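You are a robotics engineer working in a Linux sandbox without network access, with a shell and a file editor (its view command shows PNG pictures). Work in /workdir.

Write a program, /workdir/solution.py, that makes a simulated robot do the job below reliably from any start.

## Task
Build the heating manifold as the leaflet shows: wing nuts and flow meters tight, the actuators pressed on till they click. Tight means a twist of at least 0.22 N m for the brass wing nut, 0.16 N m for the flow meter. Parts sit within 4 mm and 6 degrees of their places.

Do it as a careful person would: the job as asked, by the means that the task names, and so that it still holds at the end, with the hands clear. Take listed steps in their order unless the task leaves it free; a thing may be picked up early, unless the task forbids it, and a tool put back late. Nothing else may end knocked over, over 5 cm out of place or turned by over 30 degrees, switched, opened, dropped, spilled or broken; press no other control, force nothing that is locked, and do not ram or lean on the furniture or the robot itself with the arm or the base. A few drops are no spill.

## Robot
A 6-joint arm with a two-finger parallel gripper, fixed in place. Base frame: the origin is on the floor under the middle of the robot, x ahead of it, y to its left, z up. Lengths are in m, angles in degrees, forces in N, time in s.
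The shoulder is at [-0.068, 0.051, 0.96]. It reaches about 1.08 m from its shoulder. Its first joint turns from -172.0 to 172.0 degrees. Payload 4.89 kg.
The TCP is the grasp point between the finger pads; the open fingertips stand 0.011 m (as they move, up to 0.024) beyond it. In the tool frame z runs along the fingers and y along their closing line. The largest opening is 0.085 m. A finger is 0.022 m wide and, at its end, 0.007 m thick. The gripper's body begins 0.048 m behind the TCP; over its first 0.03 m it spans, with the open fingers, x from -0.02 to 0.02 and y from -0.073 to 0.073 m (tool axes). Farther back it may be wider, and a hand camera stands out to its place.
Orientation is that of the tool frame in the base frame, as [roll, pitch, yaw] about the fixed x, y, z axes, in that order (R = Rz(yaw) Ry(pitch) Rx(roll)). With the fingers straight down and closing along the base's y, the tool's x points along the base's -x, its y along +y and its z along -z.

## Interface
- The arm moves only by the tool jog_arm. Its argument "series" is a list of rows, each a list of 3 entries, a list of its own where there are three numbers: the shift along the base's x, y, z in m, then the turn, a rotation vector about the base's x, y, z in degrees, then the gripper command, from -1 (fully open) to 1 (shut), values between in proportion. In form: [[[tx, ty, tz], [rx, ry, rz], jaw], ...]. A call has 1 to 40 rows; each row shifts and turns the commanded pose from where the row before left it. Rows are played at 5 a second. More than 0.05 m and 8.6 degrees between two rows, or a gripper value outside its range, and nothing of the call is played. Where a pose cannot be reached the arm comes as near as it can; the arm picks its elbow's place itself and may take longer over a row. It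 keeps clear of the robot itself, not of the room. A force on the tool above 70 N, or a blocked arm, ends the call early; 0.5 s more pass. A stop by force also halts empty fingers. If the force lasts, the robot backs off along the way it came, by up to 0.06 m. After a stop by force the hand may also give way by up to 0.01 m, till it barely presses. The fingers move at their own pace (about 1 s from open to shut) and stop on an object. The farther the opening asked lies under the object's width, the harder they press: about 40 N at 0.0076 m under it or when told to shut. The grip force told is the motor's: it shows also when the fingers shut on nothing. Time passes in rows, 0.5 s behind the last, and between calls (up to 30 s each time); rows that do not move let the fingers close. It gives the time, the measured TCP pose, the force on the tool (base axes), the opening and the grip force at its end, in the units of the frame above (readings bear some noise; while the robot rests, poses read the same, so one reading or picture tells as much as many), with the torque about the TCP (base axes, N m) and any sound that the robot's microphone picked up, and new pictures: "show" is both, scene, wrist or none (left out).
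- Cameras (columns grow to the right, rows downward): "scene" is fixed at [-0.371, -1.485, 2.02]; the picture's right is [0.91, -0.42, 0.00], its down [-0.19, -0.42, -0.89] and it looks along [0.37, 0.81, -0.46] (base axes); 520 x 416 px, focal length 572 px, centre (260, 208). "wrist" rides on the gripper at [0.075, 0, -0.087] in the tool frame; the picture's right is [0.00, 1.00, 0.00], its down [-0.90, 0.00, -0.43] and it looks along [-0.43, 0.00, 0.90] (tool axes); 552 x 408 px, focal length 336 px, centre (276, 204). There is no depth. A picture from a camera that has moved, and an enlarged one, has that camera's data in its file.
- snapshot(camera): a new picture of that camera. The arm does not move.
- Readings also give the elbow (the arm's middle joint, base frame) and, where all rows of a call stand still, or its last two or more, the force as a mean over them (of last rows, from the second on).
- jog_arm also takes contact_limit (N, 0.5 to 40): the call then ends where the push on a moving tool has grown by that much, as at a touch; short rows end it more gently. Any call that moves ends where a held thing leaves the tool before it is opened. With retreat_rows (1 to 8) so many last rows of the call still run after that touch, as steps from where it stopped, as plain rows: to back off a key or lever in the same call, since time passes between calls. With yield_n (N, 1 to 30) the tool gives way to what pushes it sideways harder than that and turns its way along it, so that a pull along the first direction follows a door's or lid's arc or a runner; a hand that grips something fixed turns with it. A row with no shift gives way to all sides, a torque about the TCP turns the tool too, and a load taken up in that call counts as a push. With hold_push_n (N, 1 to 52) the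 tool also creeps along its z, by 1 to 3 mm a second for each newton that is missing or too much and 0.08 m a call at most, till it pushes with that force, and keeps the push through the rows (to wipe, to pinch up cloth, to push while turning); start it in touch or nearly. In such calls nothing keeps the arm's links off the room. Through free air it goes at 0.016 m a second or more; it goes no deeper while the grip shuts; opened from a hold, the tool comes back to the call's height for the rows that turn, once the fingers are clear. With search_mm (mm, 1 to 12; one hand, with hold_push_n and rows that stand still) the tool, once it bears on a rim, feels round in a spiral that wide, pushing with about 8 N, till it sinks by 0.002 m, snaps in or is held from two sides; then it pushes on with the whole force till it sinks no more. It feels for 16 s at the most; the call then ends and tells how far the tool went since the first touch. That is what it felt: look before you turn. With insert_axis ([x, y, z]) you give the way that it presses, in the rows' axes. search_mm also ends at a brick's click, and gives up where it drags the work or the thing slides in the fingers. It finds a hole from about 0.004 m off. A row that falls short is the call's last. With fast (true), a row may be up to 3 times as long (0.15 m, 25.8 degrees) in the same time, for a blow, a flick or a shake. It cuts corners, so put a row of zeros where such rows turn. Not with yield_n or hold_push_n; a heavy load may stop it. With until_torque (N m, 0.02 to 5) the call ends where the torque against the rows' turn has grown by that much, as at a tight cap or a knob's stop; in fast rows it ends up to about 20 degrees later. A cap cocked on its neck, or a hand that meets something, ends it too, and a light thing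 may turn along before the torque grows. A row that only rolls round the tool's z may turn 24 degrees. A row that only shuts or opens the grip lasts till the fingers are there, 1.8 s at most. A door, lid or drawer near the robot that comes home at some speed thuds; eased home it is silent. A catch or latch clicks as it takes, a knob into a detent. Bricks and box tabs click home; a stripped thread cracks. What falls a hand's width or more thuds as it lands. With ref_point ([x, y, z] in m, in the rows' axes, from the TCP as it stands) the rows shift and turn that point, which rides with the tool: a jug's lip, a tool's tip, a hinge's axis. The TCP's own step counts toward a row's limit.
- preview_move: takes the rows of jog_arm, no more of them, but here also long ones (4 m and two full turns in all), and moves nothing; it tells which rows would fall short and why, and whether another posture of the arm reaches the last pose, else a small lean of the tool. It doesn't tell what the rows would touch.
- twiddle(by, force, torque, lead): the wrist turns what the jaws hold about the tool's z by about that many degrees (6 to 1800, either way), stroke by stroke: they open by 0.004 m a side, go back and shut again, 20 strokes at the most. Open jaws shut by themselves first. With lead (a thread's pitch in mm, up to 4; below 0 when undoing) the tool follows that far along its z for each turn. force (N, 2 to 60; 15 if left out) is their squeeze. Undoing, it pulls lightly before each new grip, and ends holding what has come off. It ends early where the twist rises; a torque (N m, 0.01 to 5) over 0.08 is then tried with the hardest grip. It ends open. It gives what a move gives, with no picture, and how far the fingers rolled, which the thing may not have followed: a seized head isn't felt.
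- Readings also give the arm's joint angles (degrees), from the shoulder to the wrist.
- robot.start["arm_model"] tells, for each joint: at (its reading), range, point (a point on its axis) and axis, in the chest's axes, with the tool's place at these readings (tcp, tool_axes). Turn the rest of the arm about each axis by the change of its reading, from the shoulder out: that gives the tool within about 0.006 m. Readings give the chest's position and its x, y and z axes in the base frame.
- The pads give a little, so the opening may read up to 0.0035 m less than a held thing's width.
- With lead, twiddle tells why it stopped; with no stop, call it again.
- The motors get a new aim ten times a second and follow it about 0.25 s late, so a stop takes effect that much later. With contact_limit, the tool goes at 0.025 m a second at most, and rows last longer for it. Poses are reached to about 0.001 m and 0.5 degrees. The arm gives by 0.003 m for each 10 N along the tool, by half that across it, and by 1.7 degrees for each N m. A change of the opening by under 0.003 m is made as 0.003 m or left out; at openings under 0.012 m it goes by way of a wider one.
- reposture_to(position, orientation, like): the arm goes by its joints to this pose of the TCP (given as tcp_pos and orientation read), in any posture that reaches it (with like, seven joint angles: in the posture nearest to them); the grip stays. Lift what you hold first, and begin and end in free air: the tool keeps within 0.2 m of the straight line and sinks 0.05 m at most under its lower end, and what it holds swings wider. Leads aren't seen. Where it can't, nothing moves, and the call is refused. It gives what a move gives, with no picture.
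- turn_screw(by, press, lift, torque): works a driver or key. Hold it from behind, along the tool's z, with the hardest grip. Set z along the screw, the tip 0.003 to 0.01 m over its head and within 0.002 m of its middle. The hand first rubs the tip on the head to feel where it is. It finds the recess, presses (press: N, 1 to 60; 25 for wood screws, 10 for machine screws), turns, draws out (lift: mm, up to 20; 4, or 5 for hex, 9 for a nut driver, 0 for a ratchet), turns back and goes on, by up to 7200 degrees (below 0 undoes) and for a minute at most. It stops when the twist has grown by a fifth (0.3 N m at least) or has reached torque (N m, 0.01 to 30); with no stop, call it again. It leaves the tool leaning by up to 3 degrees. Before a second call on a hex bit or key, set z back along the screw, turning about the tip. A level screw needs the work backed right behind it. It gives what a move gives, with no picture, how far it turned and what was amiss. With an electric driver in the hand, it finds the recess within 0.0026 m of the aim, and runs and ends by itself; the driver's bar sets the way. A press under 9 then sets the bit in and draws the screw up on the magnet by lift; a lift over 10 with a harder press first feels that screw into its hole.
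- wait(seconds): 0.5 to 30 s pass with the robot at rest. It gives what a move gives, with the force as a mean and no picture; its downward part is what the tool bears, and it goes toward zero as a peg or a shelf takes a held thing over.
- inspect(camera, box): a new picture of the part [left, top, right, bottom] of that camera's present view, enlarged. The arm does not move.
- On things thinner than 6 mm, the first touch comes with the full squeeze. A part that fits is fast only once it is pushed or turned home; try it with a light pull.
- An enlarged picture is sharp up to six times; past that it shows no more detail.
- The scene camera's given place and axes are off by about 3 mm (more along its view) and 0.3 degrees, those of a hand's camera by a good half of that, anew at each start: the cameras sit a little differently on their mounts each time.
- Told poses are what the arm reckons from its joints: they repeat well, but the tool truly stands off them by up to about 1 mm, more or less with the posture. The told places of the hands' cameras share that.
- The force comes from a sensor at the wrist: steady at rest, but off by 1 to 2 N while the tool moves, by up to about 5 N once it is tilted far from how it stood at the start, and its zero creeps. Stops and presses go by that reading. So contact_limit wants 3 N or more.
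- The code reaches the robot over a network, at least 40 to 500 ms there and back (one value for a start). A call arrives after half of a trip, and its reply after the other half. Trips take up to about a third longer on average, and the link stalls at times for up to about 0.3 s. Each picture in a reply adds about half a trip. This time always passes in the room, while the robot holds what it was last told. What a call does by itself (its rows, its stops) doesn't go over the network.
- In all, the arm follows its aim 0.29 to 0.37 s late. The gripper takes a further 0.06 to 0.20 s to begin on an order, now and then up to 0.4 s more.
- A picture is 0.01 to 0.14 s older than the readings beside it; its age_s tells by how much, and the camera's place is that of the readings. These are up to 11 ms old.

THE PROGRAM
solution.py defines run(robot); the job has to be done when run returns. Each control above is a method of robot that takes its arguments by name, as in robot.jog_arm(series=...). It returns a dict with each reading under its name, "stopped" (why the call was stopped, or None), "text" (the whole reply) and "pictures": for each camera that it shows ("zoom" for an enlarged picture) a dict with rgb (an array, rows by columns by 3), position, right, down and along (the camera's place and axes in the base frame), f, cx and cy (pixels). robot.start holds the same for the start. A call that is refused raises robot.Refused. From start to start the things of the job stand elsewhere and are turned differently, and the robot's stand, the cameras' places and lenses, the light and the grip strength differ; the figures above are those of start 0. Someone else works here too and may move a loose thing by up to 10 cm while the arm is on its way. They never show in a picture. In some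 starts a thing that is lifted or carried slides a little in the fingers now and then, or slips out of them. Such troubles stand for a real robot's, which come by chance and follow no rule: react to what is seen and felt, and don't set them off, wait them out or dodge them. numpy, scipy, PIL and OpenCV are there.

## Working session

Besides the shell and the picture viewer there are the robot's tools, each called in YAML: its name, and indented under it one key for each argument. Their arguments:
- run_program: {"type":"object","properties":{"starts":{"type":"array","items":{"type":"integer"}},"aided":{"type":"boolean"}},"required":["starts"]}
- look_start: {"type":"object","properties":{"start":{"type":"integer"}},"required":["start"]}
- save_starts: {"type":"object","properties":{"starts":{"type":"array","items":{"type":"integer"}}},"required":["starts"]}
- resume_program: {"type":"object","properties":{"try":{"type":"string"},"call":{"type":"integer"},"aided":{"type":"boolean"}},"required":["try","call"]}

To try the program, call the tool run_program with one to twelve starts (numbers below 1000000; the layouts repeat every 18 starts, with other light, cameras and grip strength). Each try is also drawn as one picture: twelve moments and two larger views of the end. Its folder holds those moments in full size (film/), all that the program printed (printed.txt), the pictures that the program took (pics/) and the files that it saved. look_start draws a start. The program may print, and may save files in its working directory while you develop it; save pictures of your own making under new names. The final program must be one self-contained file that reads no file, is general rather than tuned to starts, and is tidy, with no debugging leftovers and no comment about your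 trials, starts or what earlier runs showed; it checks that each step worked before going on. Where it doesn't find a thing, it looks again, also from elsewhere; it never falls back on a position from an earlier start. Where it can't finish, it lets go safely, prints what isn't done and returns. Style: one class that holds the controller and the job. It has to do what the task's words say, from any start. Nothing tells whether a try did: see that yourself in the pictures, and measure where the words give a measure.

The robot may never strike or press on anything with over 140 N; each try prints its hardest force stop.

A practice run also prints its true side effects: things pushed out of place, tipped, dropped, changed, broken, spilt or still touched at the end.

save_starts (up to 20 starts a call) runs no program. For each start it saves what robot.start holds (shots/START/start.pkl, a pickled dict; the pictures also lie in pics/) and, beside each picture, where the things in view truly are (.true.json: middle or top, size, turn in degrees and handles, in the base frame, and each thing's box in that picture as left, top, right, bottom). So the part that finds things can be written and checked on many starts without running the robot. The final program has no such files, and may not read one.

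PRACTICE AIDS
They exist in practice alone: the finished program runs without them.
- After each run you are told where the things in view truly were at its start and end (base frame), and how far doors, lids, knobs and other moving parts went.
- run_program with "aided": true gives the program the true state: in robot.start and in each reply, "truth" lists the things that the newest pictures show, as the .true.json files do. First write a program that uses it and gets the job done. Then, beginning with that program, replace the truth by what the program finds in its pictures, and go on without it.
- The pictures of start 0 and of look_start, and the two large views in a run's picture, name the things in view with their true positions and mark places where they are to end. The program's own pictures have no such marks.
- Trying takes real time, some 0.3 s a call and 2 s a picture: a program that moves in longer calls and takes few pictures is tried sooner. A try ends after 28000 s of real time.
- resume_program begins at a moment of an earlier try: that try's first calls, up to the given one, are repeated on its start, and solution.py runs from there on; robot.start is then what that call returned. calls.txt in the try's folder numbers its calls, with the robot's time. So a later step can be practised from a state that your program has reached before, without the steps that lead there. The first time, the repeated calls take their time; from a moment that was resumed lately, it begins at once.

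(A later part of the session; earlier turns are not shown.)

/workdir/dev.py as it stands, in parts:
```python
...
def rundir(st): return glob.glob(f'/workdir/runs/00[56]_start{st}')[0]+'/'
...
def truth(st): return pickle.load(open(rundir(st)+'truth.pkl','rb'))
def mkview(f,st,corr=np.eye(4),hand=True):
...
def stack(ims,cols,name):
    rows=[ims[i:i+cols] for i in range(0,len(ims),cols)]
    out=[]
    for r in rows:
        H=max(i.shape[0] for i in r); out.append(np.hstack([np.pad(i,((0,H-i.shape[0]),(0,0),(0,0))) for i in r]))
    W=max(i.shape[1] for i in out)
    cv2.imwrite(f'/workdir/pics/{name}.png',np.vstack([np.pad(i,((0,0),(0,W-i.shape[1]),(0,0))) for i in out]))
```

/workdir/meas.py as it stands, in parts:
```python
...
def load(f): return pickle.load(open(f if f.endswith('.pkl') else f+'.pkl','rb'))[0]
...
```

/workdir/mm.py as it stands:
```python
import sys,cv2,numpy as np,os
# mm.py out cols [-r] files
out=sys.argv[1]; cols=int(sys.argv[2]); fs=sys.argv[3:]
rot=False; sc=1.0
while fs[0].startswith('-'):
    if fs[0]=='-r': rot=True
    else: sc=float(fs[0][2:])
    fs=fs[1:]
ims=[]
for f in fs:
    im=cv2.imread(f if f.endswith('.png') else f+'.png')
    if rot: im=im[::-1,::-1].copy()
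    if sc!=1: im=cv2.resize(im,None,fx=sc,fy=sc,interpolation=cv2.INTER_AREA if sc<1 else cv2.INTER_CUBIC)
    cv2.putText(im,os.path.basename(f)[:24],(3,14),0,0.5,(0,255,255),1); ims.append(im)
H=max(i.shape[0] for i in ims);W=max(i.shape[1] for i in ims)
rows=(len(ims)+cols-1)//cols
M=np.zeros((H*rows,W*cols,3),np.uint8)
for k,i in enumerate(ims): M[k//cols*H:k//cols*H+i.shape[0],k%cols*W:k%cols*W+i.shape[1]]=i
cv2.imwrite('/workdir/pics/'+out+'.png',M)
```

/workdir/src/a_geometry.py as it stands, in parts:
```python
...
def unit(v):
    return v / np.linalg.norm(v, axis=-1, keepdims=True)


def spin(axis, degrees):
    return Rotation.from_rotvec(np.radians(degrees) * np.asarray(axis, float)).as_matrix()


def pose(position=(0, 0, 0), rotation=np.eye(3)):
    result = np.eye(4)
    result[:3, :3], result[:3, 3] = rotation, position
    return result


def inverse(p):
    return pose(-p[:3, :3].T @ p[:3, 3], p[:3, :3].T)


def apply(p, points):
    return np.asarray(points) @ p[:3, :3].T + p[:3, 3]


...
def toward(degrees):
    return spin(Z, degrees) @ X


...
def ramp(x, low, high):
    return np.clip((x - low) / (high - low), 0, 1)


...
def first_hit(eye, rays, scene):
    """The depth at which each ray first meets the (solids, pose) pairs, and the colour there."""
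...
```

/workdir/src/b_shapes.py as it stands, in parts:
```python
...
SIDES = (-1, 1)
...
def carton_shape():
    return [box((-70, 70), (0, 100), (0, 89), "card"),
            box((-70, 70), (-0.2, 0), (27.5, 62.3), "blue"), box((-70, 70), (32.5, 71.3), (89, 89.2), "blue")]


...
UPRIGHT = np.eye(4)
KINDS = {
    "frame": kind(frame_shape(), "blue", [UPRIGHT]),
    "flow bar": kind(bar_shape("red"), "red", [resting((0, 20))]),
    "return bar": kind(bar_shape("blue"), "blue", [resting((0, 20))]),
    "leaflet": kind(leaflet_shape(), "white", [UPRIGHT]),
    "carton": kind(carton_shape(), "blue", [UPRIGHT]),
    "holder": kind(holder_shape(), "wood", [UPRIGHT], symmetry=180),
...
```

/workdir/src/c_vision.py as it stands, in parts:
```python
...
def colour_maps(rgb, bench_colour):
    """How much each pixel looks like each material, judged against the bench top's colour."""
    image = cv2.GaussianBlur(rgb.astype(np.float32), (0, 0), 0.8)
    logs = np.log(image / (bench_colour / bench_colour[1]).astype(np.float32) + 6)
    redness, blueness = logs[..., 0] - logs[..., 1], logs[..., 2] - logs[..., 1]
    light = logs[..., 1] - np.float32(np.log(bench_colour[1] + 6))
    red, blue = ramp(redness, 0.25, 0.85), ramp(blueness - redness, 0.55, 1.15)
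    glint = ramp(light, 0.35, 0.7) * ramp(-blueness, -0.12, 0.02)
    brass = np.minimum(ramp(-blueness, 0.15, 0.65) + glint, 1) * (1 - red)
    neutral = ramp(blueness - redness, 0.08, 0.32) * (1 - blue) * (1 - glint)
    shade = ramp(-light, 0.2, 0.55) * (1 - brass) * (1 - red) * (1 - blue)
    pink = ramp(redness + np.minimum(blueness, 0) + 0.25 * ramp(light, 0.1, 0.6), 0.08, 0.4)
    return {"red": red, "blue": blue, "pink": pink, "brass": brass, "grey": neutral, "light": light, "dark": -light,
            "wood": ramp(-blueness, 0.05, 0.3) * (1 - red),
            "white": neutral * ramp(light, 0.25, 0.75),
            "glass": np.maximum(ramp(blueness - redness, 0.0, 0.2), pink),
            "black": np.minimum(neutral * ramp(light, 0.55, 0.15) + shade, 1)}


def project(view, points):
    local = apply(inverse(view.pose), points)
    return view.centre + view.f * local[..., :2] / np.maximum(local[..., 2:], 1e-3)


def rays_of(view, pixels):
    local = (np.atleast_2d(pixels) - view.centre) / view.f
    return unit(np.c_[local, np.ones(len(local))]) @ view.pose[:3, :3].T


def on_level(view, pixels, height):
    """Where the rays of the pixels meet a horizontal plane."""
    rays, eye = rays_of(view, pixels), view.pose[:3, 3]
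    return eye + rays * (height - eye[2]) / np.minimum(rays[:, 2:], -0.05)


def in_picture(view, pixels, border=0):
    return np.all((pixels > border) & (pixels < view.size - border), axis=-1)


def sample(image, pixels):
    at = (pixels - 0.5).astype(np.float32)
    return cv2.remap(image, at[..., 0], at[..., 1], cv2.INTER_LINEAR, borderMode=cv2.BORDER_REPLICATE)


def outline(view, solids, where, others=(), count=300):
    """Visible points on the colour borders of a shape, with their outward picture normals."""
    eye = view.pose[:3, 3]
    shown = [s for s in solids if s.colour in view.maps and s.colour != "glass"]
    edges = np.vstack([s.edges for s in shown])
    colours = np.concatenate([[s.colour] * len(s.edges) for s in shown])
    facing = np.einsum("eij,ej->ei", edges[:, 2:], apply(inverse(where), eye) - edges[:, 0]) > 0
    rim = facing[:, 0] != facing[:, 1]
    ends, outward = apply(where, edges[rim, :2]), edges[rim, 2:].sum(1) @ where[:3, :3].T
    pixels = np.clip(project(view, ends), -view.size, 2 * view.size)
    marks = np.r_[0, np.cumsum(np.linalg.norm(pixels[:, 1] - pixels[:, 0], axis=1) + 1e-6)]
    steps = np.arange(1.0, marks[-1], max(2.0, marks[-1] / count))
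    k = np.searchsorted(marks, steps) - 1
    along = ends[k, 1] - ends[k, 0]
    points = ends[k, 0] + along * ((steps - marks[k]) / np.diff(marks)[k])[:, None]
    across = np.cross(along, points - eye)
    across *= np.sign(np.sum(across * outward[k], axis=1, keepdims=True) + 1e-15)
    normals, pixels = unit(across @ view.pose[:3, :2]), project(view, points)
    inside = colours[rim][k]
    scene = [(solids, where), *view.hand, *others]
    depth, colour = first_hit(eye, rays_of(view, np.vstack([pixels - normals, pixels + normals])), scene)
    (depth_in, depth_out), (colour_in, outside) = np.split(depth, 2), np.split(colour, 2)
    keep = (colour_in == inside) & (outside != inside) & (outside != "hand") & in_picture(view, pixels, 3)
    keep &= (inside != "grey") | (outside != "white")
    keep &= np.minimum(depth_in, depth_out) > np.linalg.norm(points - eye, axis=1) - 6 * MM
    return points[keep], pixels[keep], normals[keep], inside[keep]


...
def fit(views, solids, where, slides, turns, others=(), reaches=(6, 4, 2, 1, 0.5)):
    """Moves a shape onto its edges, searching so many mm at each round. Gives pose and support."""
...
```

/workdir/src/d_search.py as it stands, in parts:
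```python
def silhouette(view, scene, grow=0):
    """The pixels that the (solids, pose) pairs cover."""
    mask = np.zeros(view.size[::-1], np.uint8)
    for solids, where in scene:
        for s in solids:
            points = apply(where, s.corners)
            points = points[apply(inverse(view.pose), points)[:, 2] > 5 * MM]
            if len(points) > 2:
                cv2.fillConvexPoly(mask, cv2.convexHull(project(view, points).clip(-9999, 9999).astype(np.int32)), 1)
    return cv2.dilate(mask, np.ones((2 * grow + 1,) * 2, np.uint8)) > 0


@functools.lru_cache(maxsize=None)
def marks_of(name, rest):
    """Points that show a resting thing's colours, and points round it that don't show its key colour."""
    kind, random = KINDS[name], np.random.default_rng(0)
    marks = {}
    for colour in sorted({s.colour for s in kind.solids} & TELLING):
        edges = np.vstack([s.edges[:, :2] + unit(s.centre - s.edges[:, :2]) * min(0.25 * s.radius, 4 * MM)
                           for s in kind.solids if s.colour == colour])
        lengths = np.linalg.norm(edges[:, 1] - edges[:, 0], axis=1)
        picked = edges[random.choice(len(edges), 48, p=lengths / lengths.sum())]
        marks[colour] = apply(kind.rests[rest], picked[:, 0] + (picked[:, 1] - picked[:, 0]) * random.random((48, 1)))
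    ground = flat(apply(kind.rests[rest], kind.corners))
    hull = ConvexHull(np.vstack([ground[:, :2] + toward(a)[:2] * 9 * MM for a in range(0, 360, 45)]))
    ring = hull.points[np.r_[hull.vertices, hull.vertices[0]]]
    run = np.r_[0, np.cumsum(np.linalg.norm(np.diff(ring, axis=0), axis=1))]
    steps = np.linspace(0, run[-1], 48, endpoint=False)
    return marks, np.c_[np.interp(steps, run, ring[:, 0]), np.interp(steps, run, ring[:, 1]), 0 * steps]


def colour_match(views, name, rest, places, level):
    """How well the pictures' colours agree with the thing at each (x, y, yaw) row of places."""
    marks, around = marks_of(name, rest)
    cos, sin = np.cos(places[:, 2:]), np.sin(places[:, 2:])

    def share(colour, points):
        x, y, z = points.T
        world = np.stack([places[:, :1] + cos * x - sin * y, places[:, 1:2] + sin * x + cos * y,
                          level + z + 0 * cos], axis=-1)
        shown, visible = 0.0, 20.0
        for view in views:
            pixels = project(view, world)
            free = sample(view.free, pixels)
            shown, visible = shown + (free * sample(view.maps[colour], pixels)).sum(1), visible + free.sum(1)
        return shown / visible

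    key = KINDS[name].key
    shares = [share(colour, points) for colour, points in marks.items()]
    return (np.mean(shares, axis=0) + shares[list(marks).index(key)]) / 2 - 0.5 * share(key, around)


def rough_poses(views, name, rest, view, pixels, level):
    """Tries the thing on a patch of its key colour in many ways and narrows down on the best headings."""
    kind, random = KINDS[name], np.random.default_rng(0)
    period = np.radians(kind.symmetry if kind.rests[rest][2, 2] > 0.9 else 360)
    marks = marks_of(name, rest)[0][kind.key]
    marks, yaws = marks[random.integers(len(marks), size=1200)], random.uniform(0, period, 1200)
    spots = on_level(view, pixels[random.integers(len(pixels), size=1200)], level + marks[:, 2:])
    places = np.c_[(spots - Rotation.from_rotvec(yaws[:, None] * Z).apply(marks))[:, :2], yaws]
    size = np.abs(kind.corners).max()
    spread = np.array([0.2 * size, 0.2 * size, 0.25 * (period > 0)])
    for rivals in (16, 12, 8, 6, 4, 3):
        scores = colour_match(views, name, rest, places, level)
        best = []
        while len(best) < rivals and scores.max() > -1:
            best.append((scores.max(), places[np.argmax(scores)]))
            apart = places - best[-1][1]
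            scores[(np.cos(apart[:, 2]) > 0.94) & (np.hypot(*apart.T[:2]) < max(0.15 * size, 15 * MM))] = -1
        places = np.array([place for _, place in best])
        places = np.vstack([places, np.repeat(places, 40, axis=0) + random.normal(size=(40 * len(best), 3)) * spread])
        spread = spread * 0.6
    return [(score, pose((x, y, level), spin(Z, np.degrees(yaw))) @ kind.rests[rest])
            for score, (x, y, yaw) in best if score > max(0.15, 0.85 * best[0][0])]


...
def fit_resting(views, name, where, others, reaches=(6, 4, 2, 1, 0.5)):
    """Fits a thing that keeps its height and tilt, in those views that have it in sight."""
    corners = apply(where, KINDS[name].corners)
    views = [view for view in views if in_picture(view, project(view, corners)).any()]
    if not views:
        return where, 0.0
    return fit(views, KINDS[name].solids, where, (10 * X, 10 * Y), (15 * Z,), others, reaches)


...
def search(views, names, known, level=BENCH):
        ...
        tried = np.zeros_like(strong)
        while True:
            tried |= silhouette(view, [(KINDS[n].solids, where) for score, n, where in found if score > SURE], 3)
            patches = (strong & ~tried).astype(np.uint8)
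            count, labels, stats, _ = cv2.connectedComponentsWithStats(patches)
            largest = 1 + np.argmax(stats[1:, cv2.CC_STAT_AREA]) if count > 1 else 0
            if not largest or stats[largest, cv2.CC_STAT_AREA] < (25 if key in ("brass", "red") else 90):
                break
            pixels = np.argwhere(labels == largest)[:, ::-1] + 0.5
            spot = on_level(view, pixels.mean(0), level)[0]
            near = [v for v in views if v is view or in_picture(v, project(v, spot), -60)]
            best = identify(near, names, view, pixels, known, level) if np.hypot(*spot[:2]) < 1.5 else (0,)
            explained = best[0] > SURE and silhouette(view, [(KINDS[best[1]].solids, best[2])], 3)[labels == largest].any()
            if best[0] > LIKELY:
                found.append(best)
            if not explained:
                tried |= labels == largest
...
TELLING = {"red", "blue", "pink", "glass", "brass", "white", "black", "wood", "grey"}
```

```bash
cd /workdir; python3 - <<'E'
s=open('/workdir/src/d_search.py').read()
a=s.index("@functools.lru_cache(maxsize=None)\ndef marks_of"); b=s.index("def rough_poses")
s=s[:a]+'''@functools.lru_cache(maxsize=None)
def marks_of(name, rest):
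    """Points that show a resting thing's colours and, last, points round it that don't show its key colour.

    Each group also tells which of its points are in sight, by the camera's elevation and bearing.
    """
    kind, random = KINDS[name], np.random.default_rng(0)
    groups = []
    for colour in sorted({s.colour for s in kind.solids} & TELLING):
        edges = np.vstack([s.edges[:, :2] + unit(s.centre - s.edges[:, :2]) * min(0.25 * s.radius, 4 * MM)
                           for s in kind.solids if s.colour == colour])
        lengths = np.linalg.norm(edges[:, 1] - edges[:, 0], axis=1)
        picked = edges[random.choice(len(edges), 48, p=lengths / lengths.sum())]
        points = apply(kind.rests[rest], picked[:, 0] + (picked[:, 1] - picked[:, 0]) * random.random((48, 1)))
        groups.append((colour, points, (colour, "")))
    ground = apply(kind.rests[rest], kind.corners)[:, :2]
    hull = ConvexHull(np.vstack([ground + toward(a)[:2] * 7 * MM for a in range(0, 360, 45)]))
    ring = hull.points[np.r_[hull.vertices, hull.vertices[0]]]
    run = np.r_[0, np.cumsum(np.linalg.norm(np.diff(ring, axis=0), axis=1))]
    steps = np.linspace(0, run[-1], 48, endpoint=False)
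    groups.append((kind.key, np.c_[np.interp(steps, run, ring[:, 0]), np.interp(steps, run, ring[:, 1]), 0 * steps], ("",)))
    eyes = [(toward(bearing) * np.cos(up) + Z * np.sin(up)) * 0.6
            for up in np.radians((35, 55, 75)) for bearing in range(0, 360, 20)]
    scene = [(kind.solids, kind.rests[rest])]
    return [(colour, points, np.reshape([np.isin(first_hit(eye, unit(points - eye), scene)[1], shows)
                                         for eye in eyes], (3, 18, -1))) for colour, points, shows in groups]


def colour_match(views, name, rest, places, level):
    """How well the pictures' colours agree with the thing at each (x, y, yaw) row of places."""
    groups = marks_of(name, rest)
    cos, sin = np.cos(places[:, 2:]), np.sin(places[:, 2:])
    x, y, z = np.vstack([points for _, points, _ in groups]).T
    world = np.stack([places[:, :1] + cos * x - sin * y, places[:, 1:2] + sin * x + cos * y, level + z + 0 * cos], -1)
    shown, visible = np.zeros((2, len(groups), len(places)))
    for view in views:
        east, north = (view.pose[:2, 3] - places[:, :2]).T
        up = np.digitize(np.degrees(np.arctan2(view.pose[2, 3] - level, np.hypot(east, north))), (45, 65))
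        bearing = np.round(np.degrees(np.arctan2(north, east) - places[:, 2]) / 20).astype(int) % 18
        for k, pixels in enumerate(np.split(project(view, world), len(groups), axis=1)):
            free = sample(view.free, pixels) * groups[k][2][up, bearing]
            shown[k] += (free * sample(view.maps[groups[k][0]], pixels)).sum(1)
            visible[k] += free.sum(1)
    return shown[:-1].sum(0) / (visible[:-1].sum(0) + 20) - 0.6 * shown[-1] / (visible[-1] + 10)


'''+s[b:]
s=s.replace("marks = marks_of(name, rest)[0][kind.key]","marks = next(points for colour, points, _ in marks_of(name, rest) if colour == kind.key)")
s=s.replace("for rivals in (16, 12, 8, 6, 4, 3):","for rivals in (12, 10, 8, 6, 4, 3):")
open('/workdir/src/d_search.py','w').write(s)
s=open('/workdir/src/b_shapes.py').read()
s=s.replace('''    return [box((-70, 70), (0, 100), (0, 89), "card"),
            box((-70, 70), (-0.2, 0), (27.5, 62.3), "blue"), box((-70, 70), (32.5, 71.3), (89, 89.2), "blue")]''','''    return [box((-70, 70), (-50, 50), (0, 89), "card"), box((-70, 70), (-19.4, 19.4), (89, 89.2), "blue"),
            *(box((-70, 70), (50 * k, 50.2 * k), (27.5, 62.3), "blue") for k in SIDES)]''')
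s=s.replace('kind(carton_shape(), "blue", [UPRIGHT])','kind(carton_shape(), "blue", [UPRIGHT], symmetry=180)')
open('/workdir/src/b_shapes.py','w').write(s)
s=open('/workdir/src/c_vision.py').read()
s=s.replace('''    local = apply(inverse(view.pose), points)
    return view.centre + view.f''','''    local = (points - view.pose[:3, 3]) @ view.pose[:3, :3]
    return view.centre + view.f''')
open('/workdir/src/c_vision.py','w').write(s)
E
export OMP_NUM_THREADS=1 OPENBLAS_NUM_THREADS=1; timeout 550 python3 tdet.py 0 1 2 3 4 5 6 7 8 > /tmp/a.txt & timeout 550 python3 tdet.py 9 10 11 12 13 14 15 16 17 > /tmp/b.txt; wait; cat /tmp/a.txt /tmp/b.txt | sed -e 's/| ring [^|]*//' -e 's/fram.*| leaf/leaf/'
```

```text
0 45s leaf 0.77/? (0.46/?) | cart 0.40/? | hold 0.57/? (0.46/?) | actu 0.79/4 0.71/2 YAW-175: 0.65/3 YAW-175: 0.64/2 | clam 0.75/1 0.67/1 (0.49/?) | mete n0.72/1 m0.68/? m0.64/4 m0.62/2 m0.61/1 n0.61/2 (n0.35/?^0)
1 43s leaf 0.71/? (0.46/?) | cart 0.61/? | hold 0.66/? (0.48/?) | actu 0.76/1 0.65/1 0.63/? 0.62/2 | clam 0.83/3 0.82/1 (0.48/?) | mete n0.80/2 m0.72/2 m0.72/? m0.71/2 m0.67/1 n0.60/1 (n0.28/?)
2 40s leaf 0.46/? (0.40/?) | cart 0.47/? | hold 0.65/? (0.38/?) | actu 0.74/3 0.66/? 0.64/? 0.58/3 (0.45/?) | clam 0.75/1 0.71/2 (0.46/?^180) | mete n0.79/2 n0.75/2 m0.72/1 m0.64/2 m0.58/1 m0.53/? (m0.32/?)
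3 50s leaf 0.77/? (0.45/?) | cart 0.44/? | hold 0.62/? (0.36/?) | actu 0.79/3 0.73/? 0.69/? YAW178: 0.64/2 | clam 0.76/1 0.59/1 (0.43/?) | mete m0.65/4 n0.63/2 m0.57/? n0.54/1 m0.51/3 m0.46/5
4 50s leaf 0.40/? (0.37/?) | cart 0.39/? | hold 0.65/? (0.37/?) | actu 0.81/? 0.80/4 0.70/? 0.61/3 (0.56/?) | clam 0.77/3 0.66/4 (0.45/?) | mete n0.79/4 m0.72/4 m0.72/3 m0.67/? n0.66/4 m0.58/4 (n0.32/?)
5 35s leaf 0.67/? (0.35/?) | cart 0.45/? | hold 0.65/? (0.27/?) | actu 0.80/3 0.65/? 0.59/? 0.56/3 | clam 0.75/1 0.73/1 (0.45/?) | mete m0.73/2 m0.71/1 m0.71/0 m0.71/? n0.70/2 n0.63/1 (n0.30/?)
6 41s leaf 0.39/? (0.34/?) | cart 0.40/? | hold 0.57/? (0.38/?) | actu YAW177: 0.65/7 YAW-136: 0.59/14 0.58/2 YAW-180: 0.57/5 (0.54/?) | clam 0.72/2 0.69/3 (0.44/?) | mete m0.69/2 m0.67/3 n0.63/2 m0.59/4 m0.58/3 n0.54/4 (n0.27/?)
7 50s leaf 0.41/? (0.32/?) | cart 0.53/? | hold 0.62/? (0.36/?) | actu 0.77/3 YAW-176: 0.70/6 0.54/2 0.33/? (0.33/?) | clam 0.77/3 0.67/4 (0.43/?) | mete n0.80/3 n0.67/3 m0.67/3 m0.64/4 m0.61/2 YAW161: m0.57/21 (n0.28/?)
8 52s leaf 0.42/? (0.31/?) | cart 0.44/? | hold 0.66/? (0.36/?) | actu 0.79/2 0.76/2 0.68/? YAW-161: 0.66/6 (0.40/?) | clam 0.80/3 0.65/4 (0.50/?^180) | mete n0.78/2 m0.75/3 m0.71/2 n0.66/3 m0.62/3 m0.53/? (n0.27/?)
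9 42s leaf 0.70/? (0.33/?) | cart 0.27/? | hold 0.47/? (0.38/?) | actu 0.68/? 0.66/2 0.58/0 0.55/3 | clam 0.72/1 0.69/3 (0.52/23) | mete m0.70/1 m0.66/2 m0.64/? n0.55/1 YAW17: n0.51/5 (n0.49/?) m0.27/?
10 47s leaf 0.80/? (0.39/?) | cart 0.50/? | hold 0.65/1 (0.38/?) | actu 0.79/2 0.79/1 0.71/1 0.57/1 | clam 0.78/1 0.68/2 (0.45/?) | mete n0.73/1 n0.69/2 m0.63/1 m0.56/2 m0.56/1 m0.54/3 (n0.32/?)
11 52s leaf 0.42/? (0.38/?) | cart 0.52/? | hold 0.62/? (0.46/?) | actu 0.78/2 0.77/1 0.69/? 0.65/? (0.40/?) | clam 0.74/1 0.72/1 (0.47/?) | mete n0.72/1 m0.66/0 m0.62/? n0.62/0 m0.59/1 m0.52/0
12 42s leaf 0.74/? (0.38/?) | cart 0.34/? | hold 0.61/? (0.35/?) | actu 0.62/3 YAW163: 0.59/6 0.56/3 0.53/? | clam 0.73/2 0.69/2 (0.50/?^180) | mete n0.78/3 m0.67/2 m0.67/2 m0.63/? n0.61/2 m0.61/3 (n0.26/?)
13 43s leaf 0.41/? (0.32/?) | cart 0.43/? | hold 0.66/2 (0.49/?) | actu 0.80/1 YAW-176: 0.73/3 0.65/2 YAW177: 0.64/3 (0.43/?) | clam 0.79/1 0.78/2 (0.44/?^180) | mete n0.73/1 m0.66/0 m0.66/2 m0.62/2 n0.62/2 m0.55/1 (n0.33/?)
14 45s leaf 0.70/? (0.38/?) | cart 0.30/? | hold 0.60/3 (0.37/?) | actu 0.79/1 0.62/2 YAW-166: 0.59/3 0.59/1 | clam 0.78/1 0.77/2 (0.54/?) | mete m0.70/2 m0.62/1 n0.59/3 n0.57/1 m0.57/2 m0.44/1 (n0.26/?)
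15 49s leaf 0.77/? (0.45/?) | cart 0.59/? | hold 0.66/3 (0.37/?) | actu 0.77/1 0.68/1 0.67/1 0.63/1 | clam 0.75/4 0.72/1 (0.45/25) | mete m0.74/2 m0.67/1 n0.63/1 n0.62/0 m0.60/1 m0.59/2 (m0.32/?)
16 53s leaf 0.41/? (0.37/?) | cart 0.53/? | hold 0.64/? (0.36/?) | actu 0.74/? 0.68/? 0.67/? 0.63/? (0.43/?) | clam 0.73/? 0.56/?^180 (0.47/?^90) | mete n0.80/? m0.71/? m0.70/? m0.68/? n0.63/? m0.63/? (n0.28/?)
17 51s leaf 0.39/? (0.38/?) | cart 0.58/? | hold 0.68/? (0.34/?) | actu 0.78/? 0.75/2 0.66/1 YAW88: 0.56/18 (0.37/?) | clam 0.79/1 0.68/2 (0.44/?) | mete m0.75/0 m0.71/0 n0.68/2 m0.65/1 m0.64/1 n0.63/2 (n0.25/?)
```

```bash
cd /workdir; cat > /tmp/t.py <<'E'
import sys; sys.path.insert(0,'/workdir')
from dev import *
def crop(v,c,maps,r=30,f=3.3):
    u=project(v,np.array(c)).astype(int)
    if not in_picture(v,u,r): return []
    sl=np.s_[u[1]-r:u[1]+r,u[0]-r:u[0]+r]
    v.maps['l']=v.maps['light']/1.2
    out=[v.rgb[sl][:,:,::-1]]+[cv2.cvtColor((v.maps[m][sl].clip(0,1)*255).astype(np.uint8),cv2.COLOR_GRAY2BGR) for m in maps]
    return [np.hstack([cv2.resize(o[::-1,::-1],None,fx=f,fy=f,interpolation=cv2.INTER_CUBIC) for o in out])]
ims=[]
for st in (0,6,13,14):
    vs=[mkview(rundir(st)+n,st) for n in ('s3','s4')]
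    for t in [t for t in truth(st) if t['name']=='valve actuator'][:3]:
        ims+=(crop(vs[1],t['centre'],['white','grey','l'])+crop(vs[0],t['centre'],['white','grey','l']))[:1]
        R=spin(Z,t['yaw']); c=np.array(t['centre'])
        print(st,[round(float(sample(vs[1].maps['light'],project(vs[1],c+R@np.array([x,0,z])*MM)[None,None])[0,0]),2) for x,z in((-24,19),(0,21.5))])
stack(ims,2,'a')
E
timeout 200 python3 /tmp/t.py
```

```text
0 [0.38, 0.98]
0 [0.58, 1.0]
0 [0.57, 1.0]
6 [0.67, 1.07]
6 [0.69, 1.05]
6 [0.72, 1.07]
13 [0.72, 0.97]
13 [0.64, 0.97]
13 [0.69, 0.97]
14 [0.49, 0.95]
14 [0.5, 0.98]
14 [0.39, 0.94]
```

View /workdir/pics/a.png

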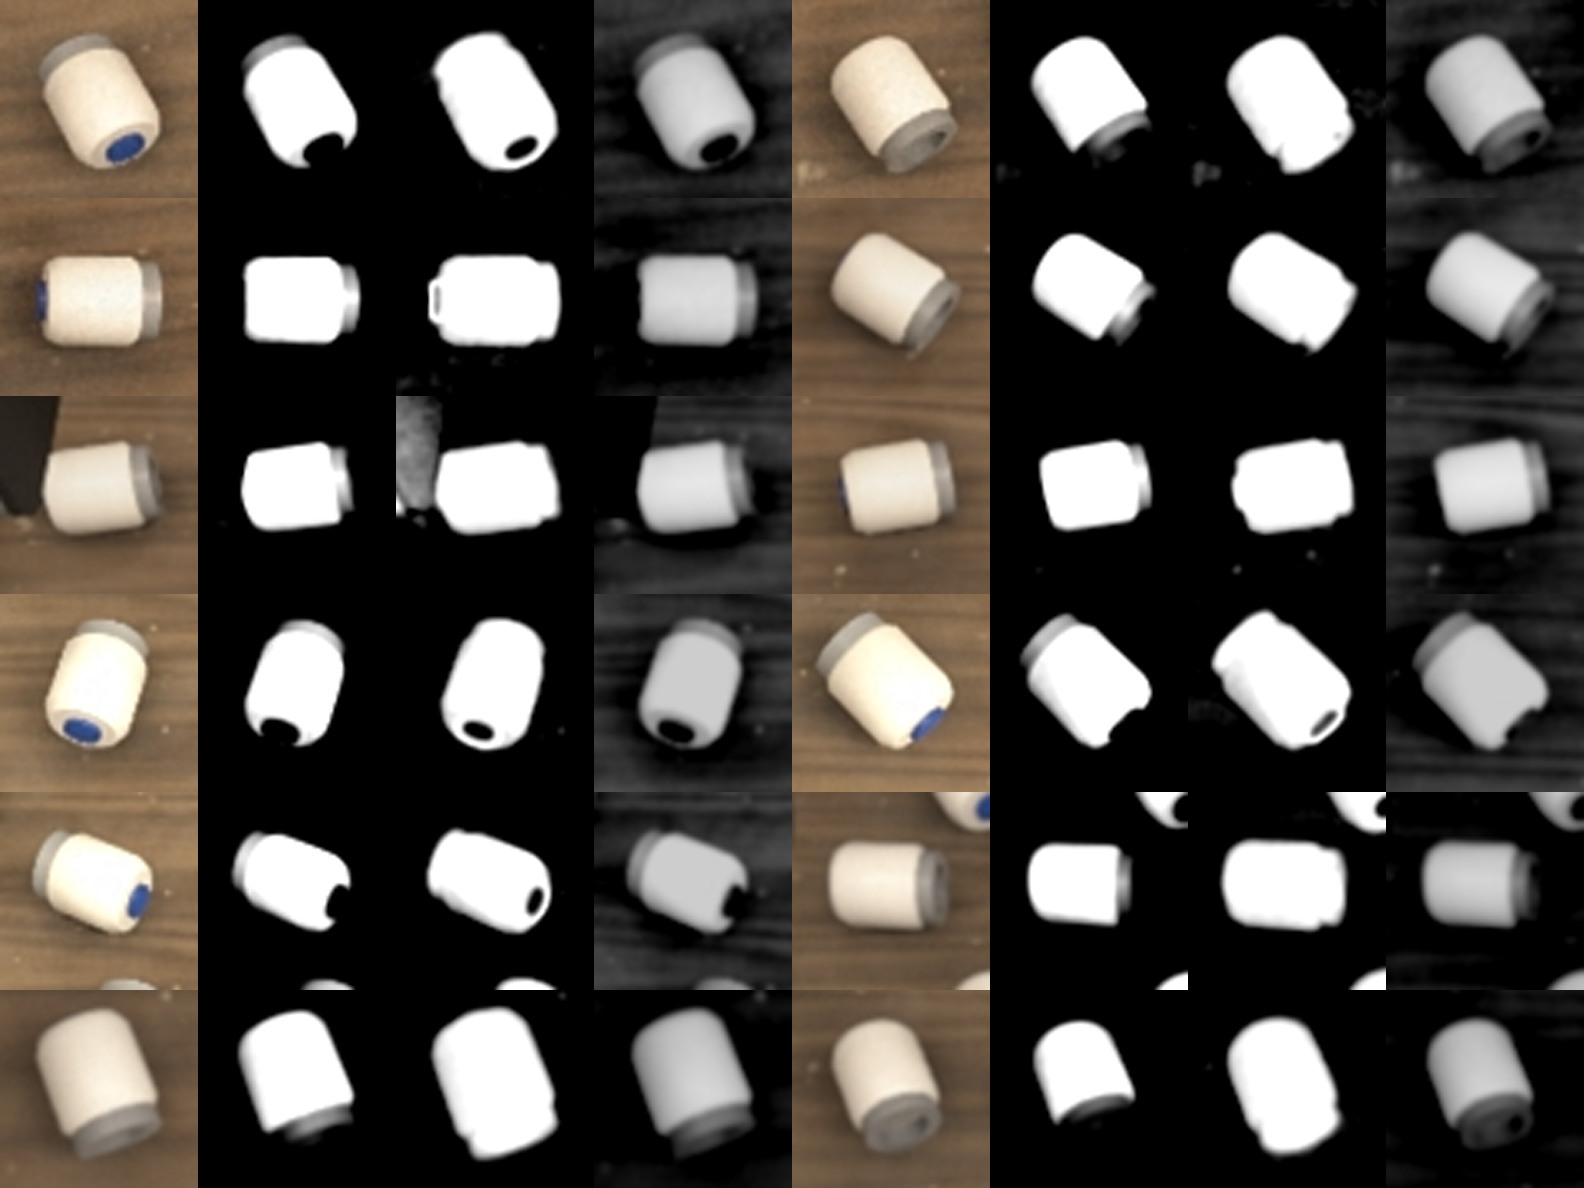

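```bash
cd /workdir; python3 - <<'E'
s=open('/workdir/src/c_vision.py').read()
s=s.replace('''"brass": brass, "grey": neutral, "light": light, "dark": -light,''','''"brass": brass, "light": light, "dark": -light,
            "grey": neutral * ramp(light, 0.95, 0.65),''')
s=s.replace('''"white": neutral * ramp(light, 0.25, 0.75),''','''"white": neutral * ramp(np.exp(light), 1.2, 2.6),''')
s=s.replace("""    keep &= (inside != "grey") | (outside != "white")
""","")
open('/workdir/src/c_vision.py','w').write(s)
s=open('/workdir/src/d_search.py').read()
s=s.replace("pixels = np.argwhere(labels == largest)[:, ::-1] + 0.5","""patch = (labels == largest).astype(np.uint8)
            pixels = cv2.findContours(patch, cv2.RETR_EXTERNAL, cv2.CHAIN_APPROX_NONE)[0][0][:, 0] + 0.5""")
s=s.replace("min(0.25 * s.radius, 4 * MM)","min(0.25 * s.radius, 2 * MM + 0.03 * s.radius)")
s=s.replace("spread = np.array([0.2 * size, 0.2 * size, 0.25 * (period > 0)])","spread = np.array([0.06 * size + 4 * MM] * 2 + [(0.06 + 6 * MM / size) * (period > 0)])")
s=s.replace("spread = spread * 0.6","spread = spread * 0.65")
s=s.replace("for rivals in (12, 10, 8, 6, 4, 3):","for rivals in (14, 10, 7, 5, 4, 3):")
s=s.replace("""        scores = colour_match(views, name, rest, places, level)
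""","""        scores = colour_match(views, name, rest, places, level)
        if scores.max() < 0.08:
            return []
""")
open('/workdir/src/d_search.py','w').write(s)
E
export OMP_NUM_THREADS=1 OPENBLAS_NUM_THREADS=1; timeout 550 python3 tdet.py 0 2 4 6 7 8 > /tmp/a.txt & timeout 550 python3 tdet.py 9 11 12 13 16 17 > /tmp/b.txt; wait; cat /tmp/a.txt /tmp/b.txt | sed -e 's/| ring [^|]*//' -e 's/fram.*| leaf/leaf/'; timeout 200 python3 -m cProfile -s tottime tdet.py 1 | head -25
```

```text
0 45s leaf 0.71/? (0.43/?) | cart 0.40/? | hold 0.58/? (0.46/?) | actu 0.76/4 0.66/2 0.61/3 0.57/3 | clam 0.75/1 0.66/1 (0.49/?) | mete n0.71/1 m0.68/? m0.63/4 n0.61/1 m0.60/1 m0.60/2 (n0.35/?^0)
2 37s leaf 0.72/? (0.42/?) | cart 0.48/? | hold 0.66/? (0.38/?) | actu 0.69/2 0.65/? 0.62/? 0.57/2 | clam 0.75/1 0.71/2 (0.46/?^180) | mete n0.78/2 n0.75/2 m0.71/1 m0.63/2 m0.54/1 m0.53/? (n0.27/?)
4 50s leaf 0.72/? (0.41/?) | cart 0.39/? | hold 0.65/? (0.37/?) | actu 0.76/4 0.76/? 0.70/? 0.63/3 | clam 0.77/3 0.66/4 (0.44/?) | mete n0.79/4 m0.70/4 m0.70/3 m0.65/? n0.65/3 m0.57/4 (m0.32/?)
6 41s leaf 0.80/? (0.37/?) | cart 0.40/? (0.29/?) | hold 0.58/? (0.38/?) | actu 0.65/3 0.60/5 0.60/4 0.59/3 | clam 0.72/2 0.68/3 (0.43/?) | mete m0.67/2 m0.66/3 n0.63/2 m0.58/4 m0.57/3 n0.55/3 (n0.28/?)
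7 48s leaf 0.72/? (0.41/?) | cart 0.54/? | hold 0.63/? (0.38/?) | actu 0.76/3 0.67/4 0.64/4 0.51/3 | clam 0.77/3 0.66/4 (0.43/?) | mete n0.80/3 m0.66/3 n0.65/3 m0.63/4 m0.60/2 YAW168: m0.58/22 (m0.31/?)
8 55s leaf 0.64/? (0.38/?) | cart 0.45/? | hold 0.67/? (0.49/?) | actu 0.74/2 0.74/3 0.62/? 0.61/2 | clam 0.81/3 0.65/4 (0.54/?) | mete n0.77/2 m0.74/3 m0.71/2 n0.66/2 m0.61/3 YAW170: m0.55/24 (n0.27/?)
9 46s leaf 0.67/? (0.36/?) | cart 0.27/? | hold 0.46/? (0.37/?) | actu 0.66/1 0.58/1 0.57/2 0.54/? | clam 0.71/1 0.69/3 (0.53/29) | mete m0.68/1 m0.64/2 m0.63/? n0.56/2 n0.50/5 (n0.47/?) m0.29/?
11 50s leaf 0.65/? | cart 0.52/? | hold 0.63/? (0.44/?) | actu 0.71/1 0.70/2 0.64/? 0.57/? | clam 0.75/1 0.72/1 (0.47/?) | mete n0.71/1 m0.64/0 n0.61/0 m0.60/? m0.57/1 m0.51/0 (m0.26/?)
12 44s leaf 0.67/? (0.34/?) | cart 0.34/? | hold 0.61/? (0.36/?) | actu 0.60/? 0.60/2 0.53/1 0.53/4 | clam 0.73/2 0.69/2 (0.52/30) | mete n0.78/3 m0.66/2 m0.65/2 m0.62/? n0.61/3 m0.59/3 (n0.26/?)
13 44s leaf 0.72/? (0.39/?) | cart 0.44/? | hold 0.67/2 (0.34/?) | actu 0.74/1 0.64/1 0.63/2 0.60/1 | clam 0.79/1 0.78/2 (0.47/?) | mete n0.71/1 m0.65/0 m0.64/2 n0.61/1 m0.61/2 m0.53/1 (n0.34/?)
16 53s leaf 0.62/? (0.36/?) | cart 0.53/? | hold 0.65/? (0.39/?) | actu 0.66/? 0.61/? 0.60/? 0.58/? | clam 0.73/? 0.56/? (0.48/?) | mete n0.79/? m0.69/? m0.69/? m0.67/? n0.63/? m0.61/? (n0.33/?)
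17 54s leaf 0.66/? (0.34/?) | cart 0.58/? | hold 0.69/? (0.37/?) | actu 0.75/? 0.70/2 0.68/1 0.65/1 | clam 0.79/1 0.68/2 (0.45/?) | mete m0.74/0 m0.70/0 n0.67/1 m0.64/1 n0.62/2 m0.62/1 (n0.26/?)
1 56s fram 0.69/1 (0.41/?) | retu 0.74/1 (0.27/?) | flow 0.62/2 | leaf 0.40/? (0.30/?) | cart 0.60/? | hold 0.67/? (0.35/?) | actu 0.73/1 0.62/2 0.62/2 0.62/? (0.33/?) | clam 0.85/3 0.82/1 (0.48/?) | ring 0.79/3 0.77/2 0.77/1 0.77/1 | mete n0.80/3 m0.70/2 m0.70/? m0.69/2 m0.65/1 n0.28/? (n0.27/?)
         25370316 function calls (25355659 primitive calls) in 57.112 seconds

   Ordered by: internal time

   ncalls  tottime  percall  cumtime  percall filename:lineno(function)
    41380   11.376    0.000   11.376    0.000 c_vision.py:24(project)
    14978   10.686    0.001   18.893    0.001 a_geometry.py:108(first_hit)
    49859    5.735    0.000    5.735    0.000 {remap}
   438310    2.938    0.000    2.938    0.000 {method 'reduce' of 'numpy.ufunc' objects}
     2090    2.150    0.001   21.386    0.010 d_search.py:43(colour_match)
    12656    2.142    0.000   25.561    0.002 c_vision.py:49(outline)
    11633    1.459    0.000    2.491    0.000 c_vision.py:76(find_edges)
   963437    1.116    0.000    3.750    0.000 numeric.py:680(flatnonzero)
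    49859    1.096    0.000    7.199    0.000 c_vision.py:44(sample)
      350    1.012    0.003   23.287    0.067 d_search.py:61(rough_poses)
    62158    0.855    0.000    1.129    0.000 _index_tricks_impl.py:344(__getitem__)
   174844    0.734    0.000    1.443    0.000 a_geometry.py:37(inverse)
   195252    0.699    0.000    0.729    0.000 a_geometry.py:41(apply)
   963437    0.633    0.000    1.148    0.000 fromnumeric.py:1904(ravel)
    32703    0.602    0.000    1.835    0.000 numeric.py:1556(cross)
  1159478    0.573    0.000    1.773    0.000 fromnumeric.py:51(_wrapfunc)
  1108386    0.527    0.000    0.527    0.000 a_geometry.py:113(<genexpr>)
   140915    0.454    0.000    0.454    0.000 {method 'astype' of 'numpy.ndarray' objects}
   196567    0.426    0.000    0.661    0.000 numeric.py:1420(normalize_axis_tuple)
```

```bash
cd /workdir; python3 - <<'E'
s=open('/workdir/src/c_vision.py').read()
a=s.index('    return {"red": red'); b=s.index("def project")
s=s[:a]+'''    wood = ramp(-blueness, 0.05, 0.3) * (1 - red)
    return {"red": red, "blue": blue, "pink": pink, "brass": brass, "wood": wood, "light": light, "dark": -light,
            "grey": neutral * ramp(light, 0.95, 0.65),
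            "white": neutral * ramp(np.exp(light), 1.2, 2.6),
            "black": np.minimum(neutral * ramp(light, 0.55, 0.15) + shade, 1),
            "glass": np.maximum(ramp(blueness - redness, 0.0, 0.2), pink),
            "no bench": np.max([red, blue, brass, wood, neutral, shade], axis=0)}


'''+s[b:]
a=s.index('def project'); b=s.index("def rays_of")
s=s[:a]+'''def project(view, points):
    x, y, z = view.pose[:3, :3].T @ (np.reshape(points, (-1, 3)) - view.pose[:3, 3]).T
    scale = view.f / np.maximum(z, 1e-3)
    return np.stack([view.centre[0] + x * scale, view.centre[1] + y * scale], -1).reshape(*np.shape(points)[:-1], 2)


'''+s[b:]
open('/workdir/src/c_vision.py','w').write(s)

s=open('/workdir/src/a_geometry.py').read()
a=s.index("    for solids, where in scene:"); 
s=s[:a]+'''    for solids, where in scene:
        start, ways = (eye - where[:3, 3]) @ where[:3, :3], rays @ where[:3, :3]
        solids = [s for s in solids if s.colour != "glass"]
        offsets = np.array([s.centre for s in solids]) - start
        passing = (offsets @ ways.T) ** 2 > (np.sum(offsets ** 2, 1) - [s.radius ** 2 for s in solids])[:, None]
        for k in np.flatnonzero(passing.any(1)):
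            near, planes = np.flatnonzero(passing[k]), solids[k].planes
            slope = planes[:, :3] @ ways[near].T + 1e-12
            reach = -(planes[:, :3] @ start + planes[:, 3])[:, None] / slope
            enter = np.where(slope < 0, reach, 0).max(0)
            hit = (enter < np.where(slope > 0, reach, np.inf).min(0)) & (enter < depth[near])
            depth[near[hit]], colour[near[hit]] = enter[hit], solids[k].colour
    return depth, colour
'''
open('/workdir/src/a_geometry.py','w').write(s)

s=open('/workdir/src/d_search.py').read()
s=s.replace("points round it that don't show its key colour.","points round it that show the bare bench.")
s=s.replace("groups.append((kind.key, np.c_[","groups.append((\"no bench\", np.c_[")
a=s.index("    shown, visible = np.zeros"); b=s.index("def rough_poses")
s=s[:a]+'''    shown, visible, facing = np.zeros((3, len(groups), len(places)))
    for view in views:
        east, north = (view.pose[:2, 3] - places[:, :2]).T
        up = np.digitize(np.degrees(np.arctan2(view.pose[2, 3] - level, np.hypot(east, north))), (45, 65))
        bearing = np.round(np.degrees(np.arctan2(north, east) - places[:, 2]) / 20).astype(int) % 18
        for k, pixels in enumerate(np.split(project(view, world), len(groups), axis=1)):
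            colour, _, in_sight = groups[k]
            free = sample(view.free, pixels) * in_sight[up, bearing]
            shown[k] += (free * sample(view.maps[colour], pixels)).sum(1)
            visible[k] += free.sum(1)
            facing[k] += in_sight.mean(2)[up, bearing] / len(views)
    share, weight = shown / (visible + 12), np.minimum(facing[:-1], 0.6) + 1e-6
    return (share[:-1] * weight).sum(0) / weight.sum(0) - 0.6 * share[-1]


'''+s[b:]
s=s.replace("np.repeat(places, 40, axis=0) + random.normal(size=(40 * len(best), 3))","np.repeat(places, 50, axis=0) + random.normal(size=(50 * len(best), 3))")
s=s.replace("""        if scores.max() < 0.08:
            return []
""","""        if scores.max() < (0.1 if rivals > 10 else 0.2):
            return []
""")
s=s.replace("if score > max(0.15, 0.85 * best[0][0])]","if score > 0.8 * best[0][0]]")
s=s.replace("""    return fit(views, KINDS[name].solids, where, (10 * X""","""    others = [(solids, at) for solids, at in others if np.linalg.norm(at[:2, 3] - where[:2, 3]) < 0.35]
    return fit(views, KINDS[name].solids, where, (10 * X""")
open('/workdir/src/d_search.py','w').write(s)
E
export OMP_NUM_THREADS=1 OPENBLAS_NUM_THREADS=1; timeout 550 python3 tdet.py 0 1 2 3 4 5 6 7 8 > /tmp/a.txt & timeout 550 python3 tdet.py 9 10 11 12 13 14 15 16 17 > /tmp/b.txt; wait; cat /tmp/a.txt /tmp/b.txt | sed -e 's/| ring [^|]*//' -e 's/fram.*| leaf/leaf/'
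```

```text
0 31s leaf 0.68/? (0.42/?) | cart 0.36/? | hold 0.58/? (0.45/?) | actu 0.72/4 0.60/3 0.55/3 0.50/4 | clam 0.78/1 0.68/1 (0.51/?) | mete n0.74/1 n0.62/2 m0.58/2 m0.57/1 m0.57/4 m0.52/?
1 27s leaf 0.61/? (0.40/?) | cart 0.56/? | hold 0.65/? (0.38/?) | actu 0.69/1 0.59/? 0.56/2 0.55/2 | clam 0.87/3 0.84/1 (0.50/?) | mete n0.82/3 m0.68/2 m0.64/2 m0.61/? m0.61/1 n0.60/1
2 25s leaf 0.41/? (0.39/?) | cart 0.45/? | hold 0.65/? (0.47/?) | actu 0.66/2 0.60/? 0.57/? 0.54/2 (0.29/?) | clam 0.78/1 0.73/2 (0.49/?^180) | mete n0.79/2 n0.76/2 m0.66/1 m0.58/2 m0.48/? (n0.43/?) MISSING
3 32s leaf 0.65/? (0.30/?) | cart  MISSING | hold 0.60/? (0.38/?) | actu 0.73/3 0.62/? 0.58/3 0.50/? | clam 0.78/1 0.60/1 (0.45/?) | mete n0.65/2 m0.63/4 n0.55/1 m0.50/? m0.44/3 m0.42/5 (n0.39/?)
4 32s leaf 0.73/? (0.37/?) | cart 0.38/? | hold 0.65/? (0.40/?) | actu 0.74/4 0.74/? 0.68/? 0.59/3 | clam 0.80/3 0.68/4 (0.47/?) | mete n0.80/4 m0.67/3 m0.66/4 n0.66/3 m0.59/? m0.52/4 (m0.26/?)
5 20s leaf 0.66/? (0.33/?) | cart 0.42/? | hold 0.65/? (0.50/?) | actu 0.69/3 0.60/? 0.60/? 0.54/1 | clam 0.77/1 0.74/1 (0.51/?) | mete n0.73/2 m0.67/2 m0.66/1 m0.66/0 m0.65/? n0.63/1
6 25s leaf 0.81/? (0.38/?) | cart 0.41/? | hold 0.55/? (0.38/?) | actu 0.59/3 0.58/5 0.57/4 0.54/3 | clam 0.74/2 0.70/3 (0.43/?) | mete m0.63/2 n0.63/2 m0.60/3 n0.55/4 m0.54/4 m0.51/3
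7 33s leaf 0.72/? (0.40/?) | cart 0.51/? | hold 0.60/? (0.39/?) | actu 0.73/3 0.63/4 0.62/3 0.49/3 | clam 0.78/3 0.68/4 (0.47/?) | mete n0.82/3 n0.66/3 m0.60/3 m0.54/3 m0.54/2 m0.54/4
8 37s leaf 0.38/? (0.36/?) | cart 0.39/? (0.31/?) | hold 0.64/? (0.38/?) | actu 0.71/2 0.70/3 0.58/2 0.57/? (0.26/?) | clam 0.83/3 0.67/4 (0.51/?) | mete n0.78/2 m0.70/3 n0.67/3 m0.62/2 m0.55/3 m0.48/3
9 30s leaf 0.67/? (0.35/?) | cart  MISSING | hold 0.45/? (0.32/?) | actu 0.53/1 0.53/1 0.51/2 0.50/? (0.27/?) | clam 0.73/1 0.70/3 (0.55/23) | mete m0.64/1 m0.59/2 n0.57/2 m0.51/? YAW15: n0.51/5 (n0.37/?) (n0.32/?) MISSING
10 30s leaf 0.65/? | cart 0.44/? | hold 0.65/1 (0.40/?) | actu 0.74/2 0.71/1 0.63/0 0.52/1 | clam 0.81/1 0.70/2 (0.46/?) | mete n0.73/1 n0.68/2 m0.60/1 m0.51/1 m0.51/3 (n0.50/?) MISSING
11 33s leaf 0.62/? (0.36/?) | cart 0.44/? (0.26/?) | hold 0.60/? (0.33/?) | actu 0.67/2 0.66/1 0.59/? 0.51/? | clam 0.77/1 0.74/1 (0.55/?) | mete n0.73/1 n0.63/0 m0.61/0 m0.56/? m0.53/1 m0.43/0
12 29s leaf 0.64/? (0.28/?) | cart  MISSING | hold 0.60/? (0.36/?) | actu 0.56/? 0.55/2 0.49/1 0.46/4 | clam 0.75/2 0.71/2 (0.56/26) | mete n0.80/3 m0.64/2 n0.60/2 m0.57/3 m0.56/2 m0.56/? (n0.36/?)
13 25s leaf 0.72/? (0.35/?) | cart 0.44/? | hold 0.66/2 (0.30/?) | actu 0.71/1 0.60/1 0.60/1 0.53/1 | clam 0.82/1 0.80/2 (0.49/?^180) | mete n0.74/1 m0.62/0 n0.62/1 m0.56/2 m0.53/2 m0.47/1
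14 31s leaf 0.65/? (0.29/?) | cart  MISSING | hold 0.59/3 (0.28/?) | actu 0.67/1 0.53/3 0.53/3 0.47/2 | clam 0.80/1 0.80/2 (0.57/?) | mete n0.61/3 n0.56/1 m0.55/2 m0.55/1 m0.47/2 (n0.41/?) (n0.33/?) MISSING
15 30s leaf 0.72/? (0.47/?) | cart 0.57/? | hold 0.64/3 (0.38/?) | actu 0.72/1 0.63/1 0.62/1 0.60/1 | clam 0.77/4 0.74/1 (0.49/?) | mete m0.68/2 n0.62/1 m0.61/1 n0.61/0 m0.54/2 m0.45/0
16 37s leaf 0.59/? (0.25/?) | cart  MISSING | hold 0.61/? (0.36/?) | actu 0.59/? 0.56/? 0.54/? 0.52/? | clam 0.76/? 0.59/? (0.50/?) | mete n0.82/? m0.65/? n0.65/? m0.60/? m0.59/? m0.56/? (n0.34/?)
17 33s leaf 0.63/? (0.34/?) | cart 0.54/? | hold 0.65/? (0.38/?) | actu 0.73/? 0.66/1 0.64/2 0.61/1 | clam 0.81/1 0.70/2 (0.48/?) | mete m0.69/0 n0.68/1 n0.63/2 m0.59/0 m0.58/1 m0.51/1
```

```bash
cd /workdir
python3 - <<'E'
from dev import *
for st in (0,5,9,13):
    s=pickle.load(open(f'shots/{st}/start.pkl','rb')); m=s['arm_model']
    print(st,s['tcp_pos'],s['joint angles'],s.get('chest position'),[j['point'] for j in (m['joints'] if isinstance(m,dict) and 'joints' in m else m)][:1] if not isinstance(m,dict) or 'joints' in m else m.keys())
    c=s['pictures']['scene']; p,a=np.array(c['position']),np.array(c['along']); print(p+a*(0.74-p[2])/a[2])
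print(s.keys())
for f in ['F0','F3','F5','B2']:
    pic,l=pickle.load(open(f'runs/008_start1/{f}.pkl','rb'))
    R=np.c_[pic['right'],pic['down'],pic['along']]; T=Rotation.from_euler('xyz',l['orientation'],degrees=True).as_matrix()
    print(Rotation.from_matrix((T@MOUNT[:3,:3]).T@R).as_rotvec(degrees=True),l['orientation'],pic['right'],l['tcp_pos'])
for st,pts in ((0,[(60,385),(45,300),(20,200)]),(16,[(55,375),(40,250)]),(8,[(55,375),(35,250)])):
    v=mkview(rundir(st)+'s0',st); W=dict(pickle.load(open(f'/tmp/world{st}.pkl','rb')))
    print(st,apply(inverse(W['frame']),on_level(v,np.array([552,408])-np.array(pts),0)))
E
python3 mm.py a 3 -r runs/005_start0/s0 runs/005_start8/s0 shots/8/pics/000_scene 2>/dev/null || ls shots/8 shots/8/pics
```

```text
0 [0.1463, 0.5754, 0.9952] [68.2, 13.4, 0.0, 96.9, 110.3, 90.0, 68.2] [-0.0001, 0.0002, 0.96] dict_keys(['at', 'range', 'point', 'axis', 'slides', 'tcp', 'tool_axes'])
[0.6468 0.7343 0.74  ]
5 [0.56, -0.0238, 1.0777] [-18.3, -0.6, 0.0, 100.1, 99.6, 90.0, -18.2] [0.0, -0.0001, 0.9599] dict_keys(['at', 'range', 'point', 'axis', 'slides', 'tcp', 'tool_axes'])
[ 0.6547 -0.2241  0.74  ]
9 [0.3302, 0.3233, 1.0571] [31.6, -11.4, 0.0, 112.8, 101.3, 90.0, 31.5] [-0.0002, -0.0001, 0.9601] dict_keys(['at', 'range', 'point', 'axis', 'slides', 'tcp', 'tool_axes'])
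[0.3917 0.4437 0.74  ]
13 [0.5837, 0.1557, 1.0941] [2.4, 5.5, 0.0, 91.4, 96.9, 90.0, 2.4] [0.0, 0.0001, 0.9601] dict_keys(['at', 'range', 'point', 'axis', 'slides', 'tcp', 'tool_axes'])
[0.5237 0.7133 0.74  ]
dict_keys(['stopped', 'text', 'time', 'tcp_pos', 'orientation', 'contact_force', 'torque', 'opening', 'grip_force', 'joint angles', 'elbow', 'chest position', 'chest axes', 'pictures', 'arm_model'])
[0.0085 0.0276 0.0121] [-179.9, 0.5, -135.2] [-0.7046  0.7096 -0.0012] [0.5404, 0.4565, 0.9706]
[ 0.0126 -0.0066 -0.0237] [-179.7, 0.4, -45.2] [-0.7094 -0.7048 -0.0055] [0.6374, 0.4559, 0.9695]
[-0.0631  0.0202  0.0135] [179.8, 0.5, 70.1] [ 0.9403 -0.3404  0.0039] [0.612, 0.5696, 0.9702]
[-0.0133 -0.0338 -0.0431] [179.9, 9.7, 135.0] [0.7067 0.7075 0.0008] [0.3935, 0.4487, 0.9862]
0 [[-1.064  -0.2435 -0.74  ]
 [-1.1516  0.041  -0.74  ]
 [-1.3117  0.4687 -0.74  ]]
16 [[-1.1215 -0.2857 -0.74  ]
 [-1.3003  0.1397 -0.74  ]]
8 [[-1.1188 -0.2812 -0.74  ]
 [-1.3132  0.1439 -0.74  ]]
```

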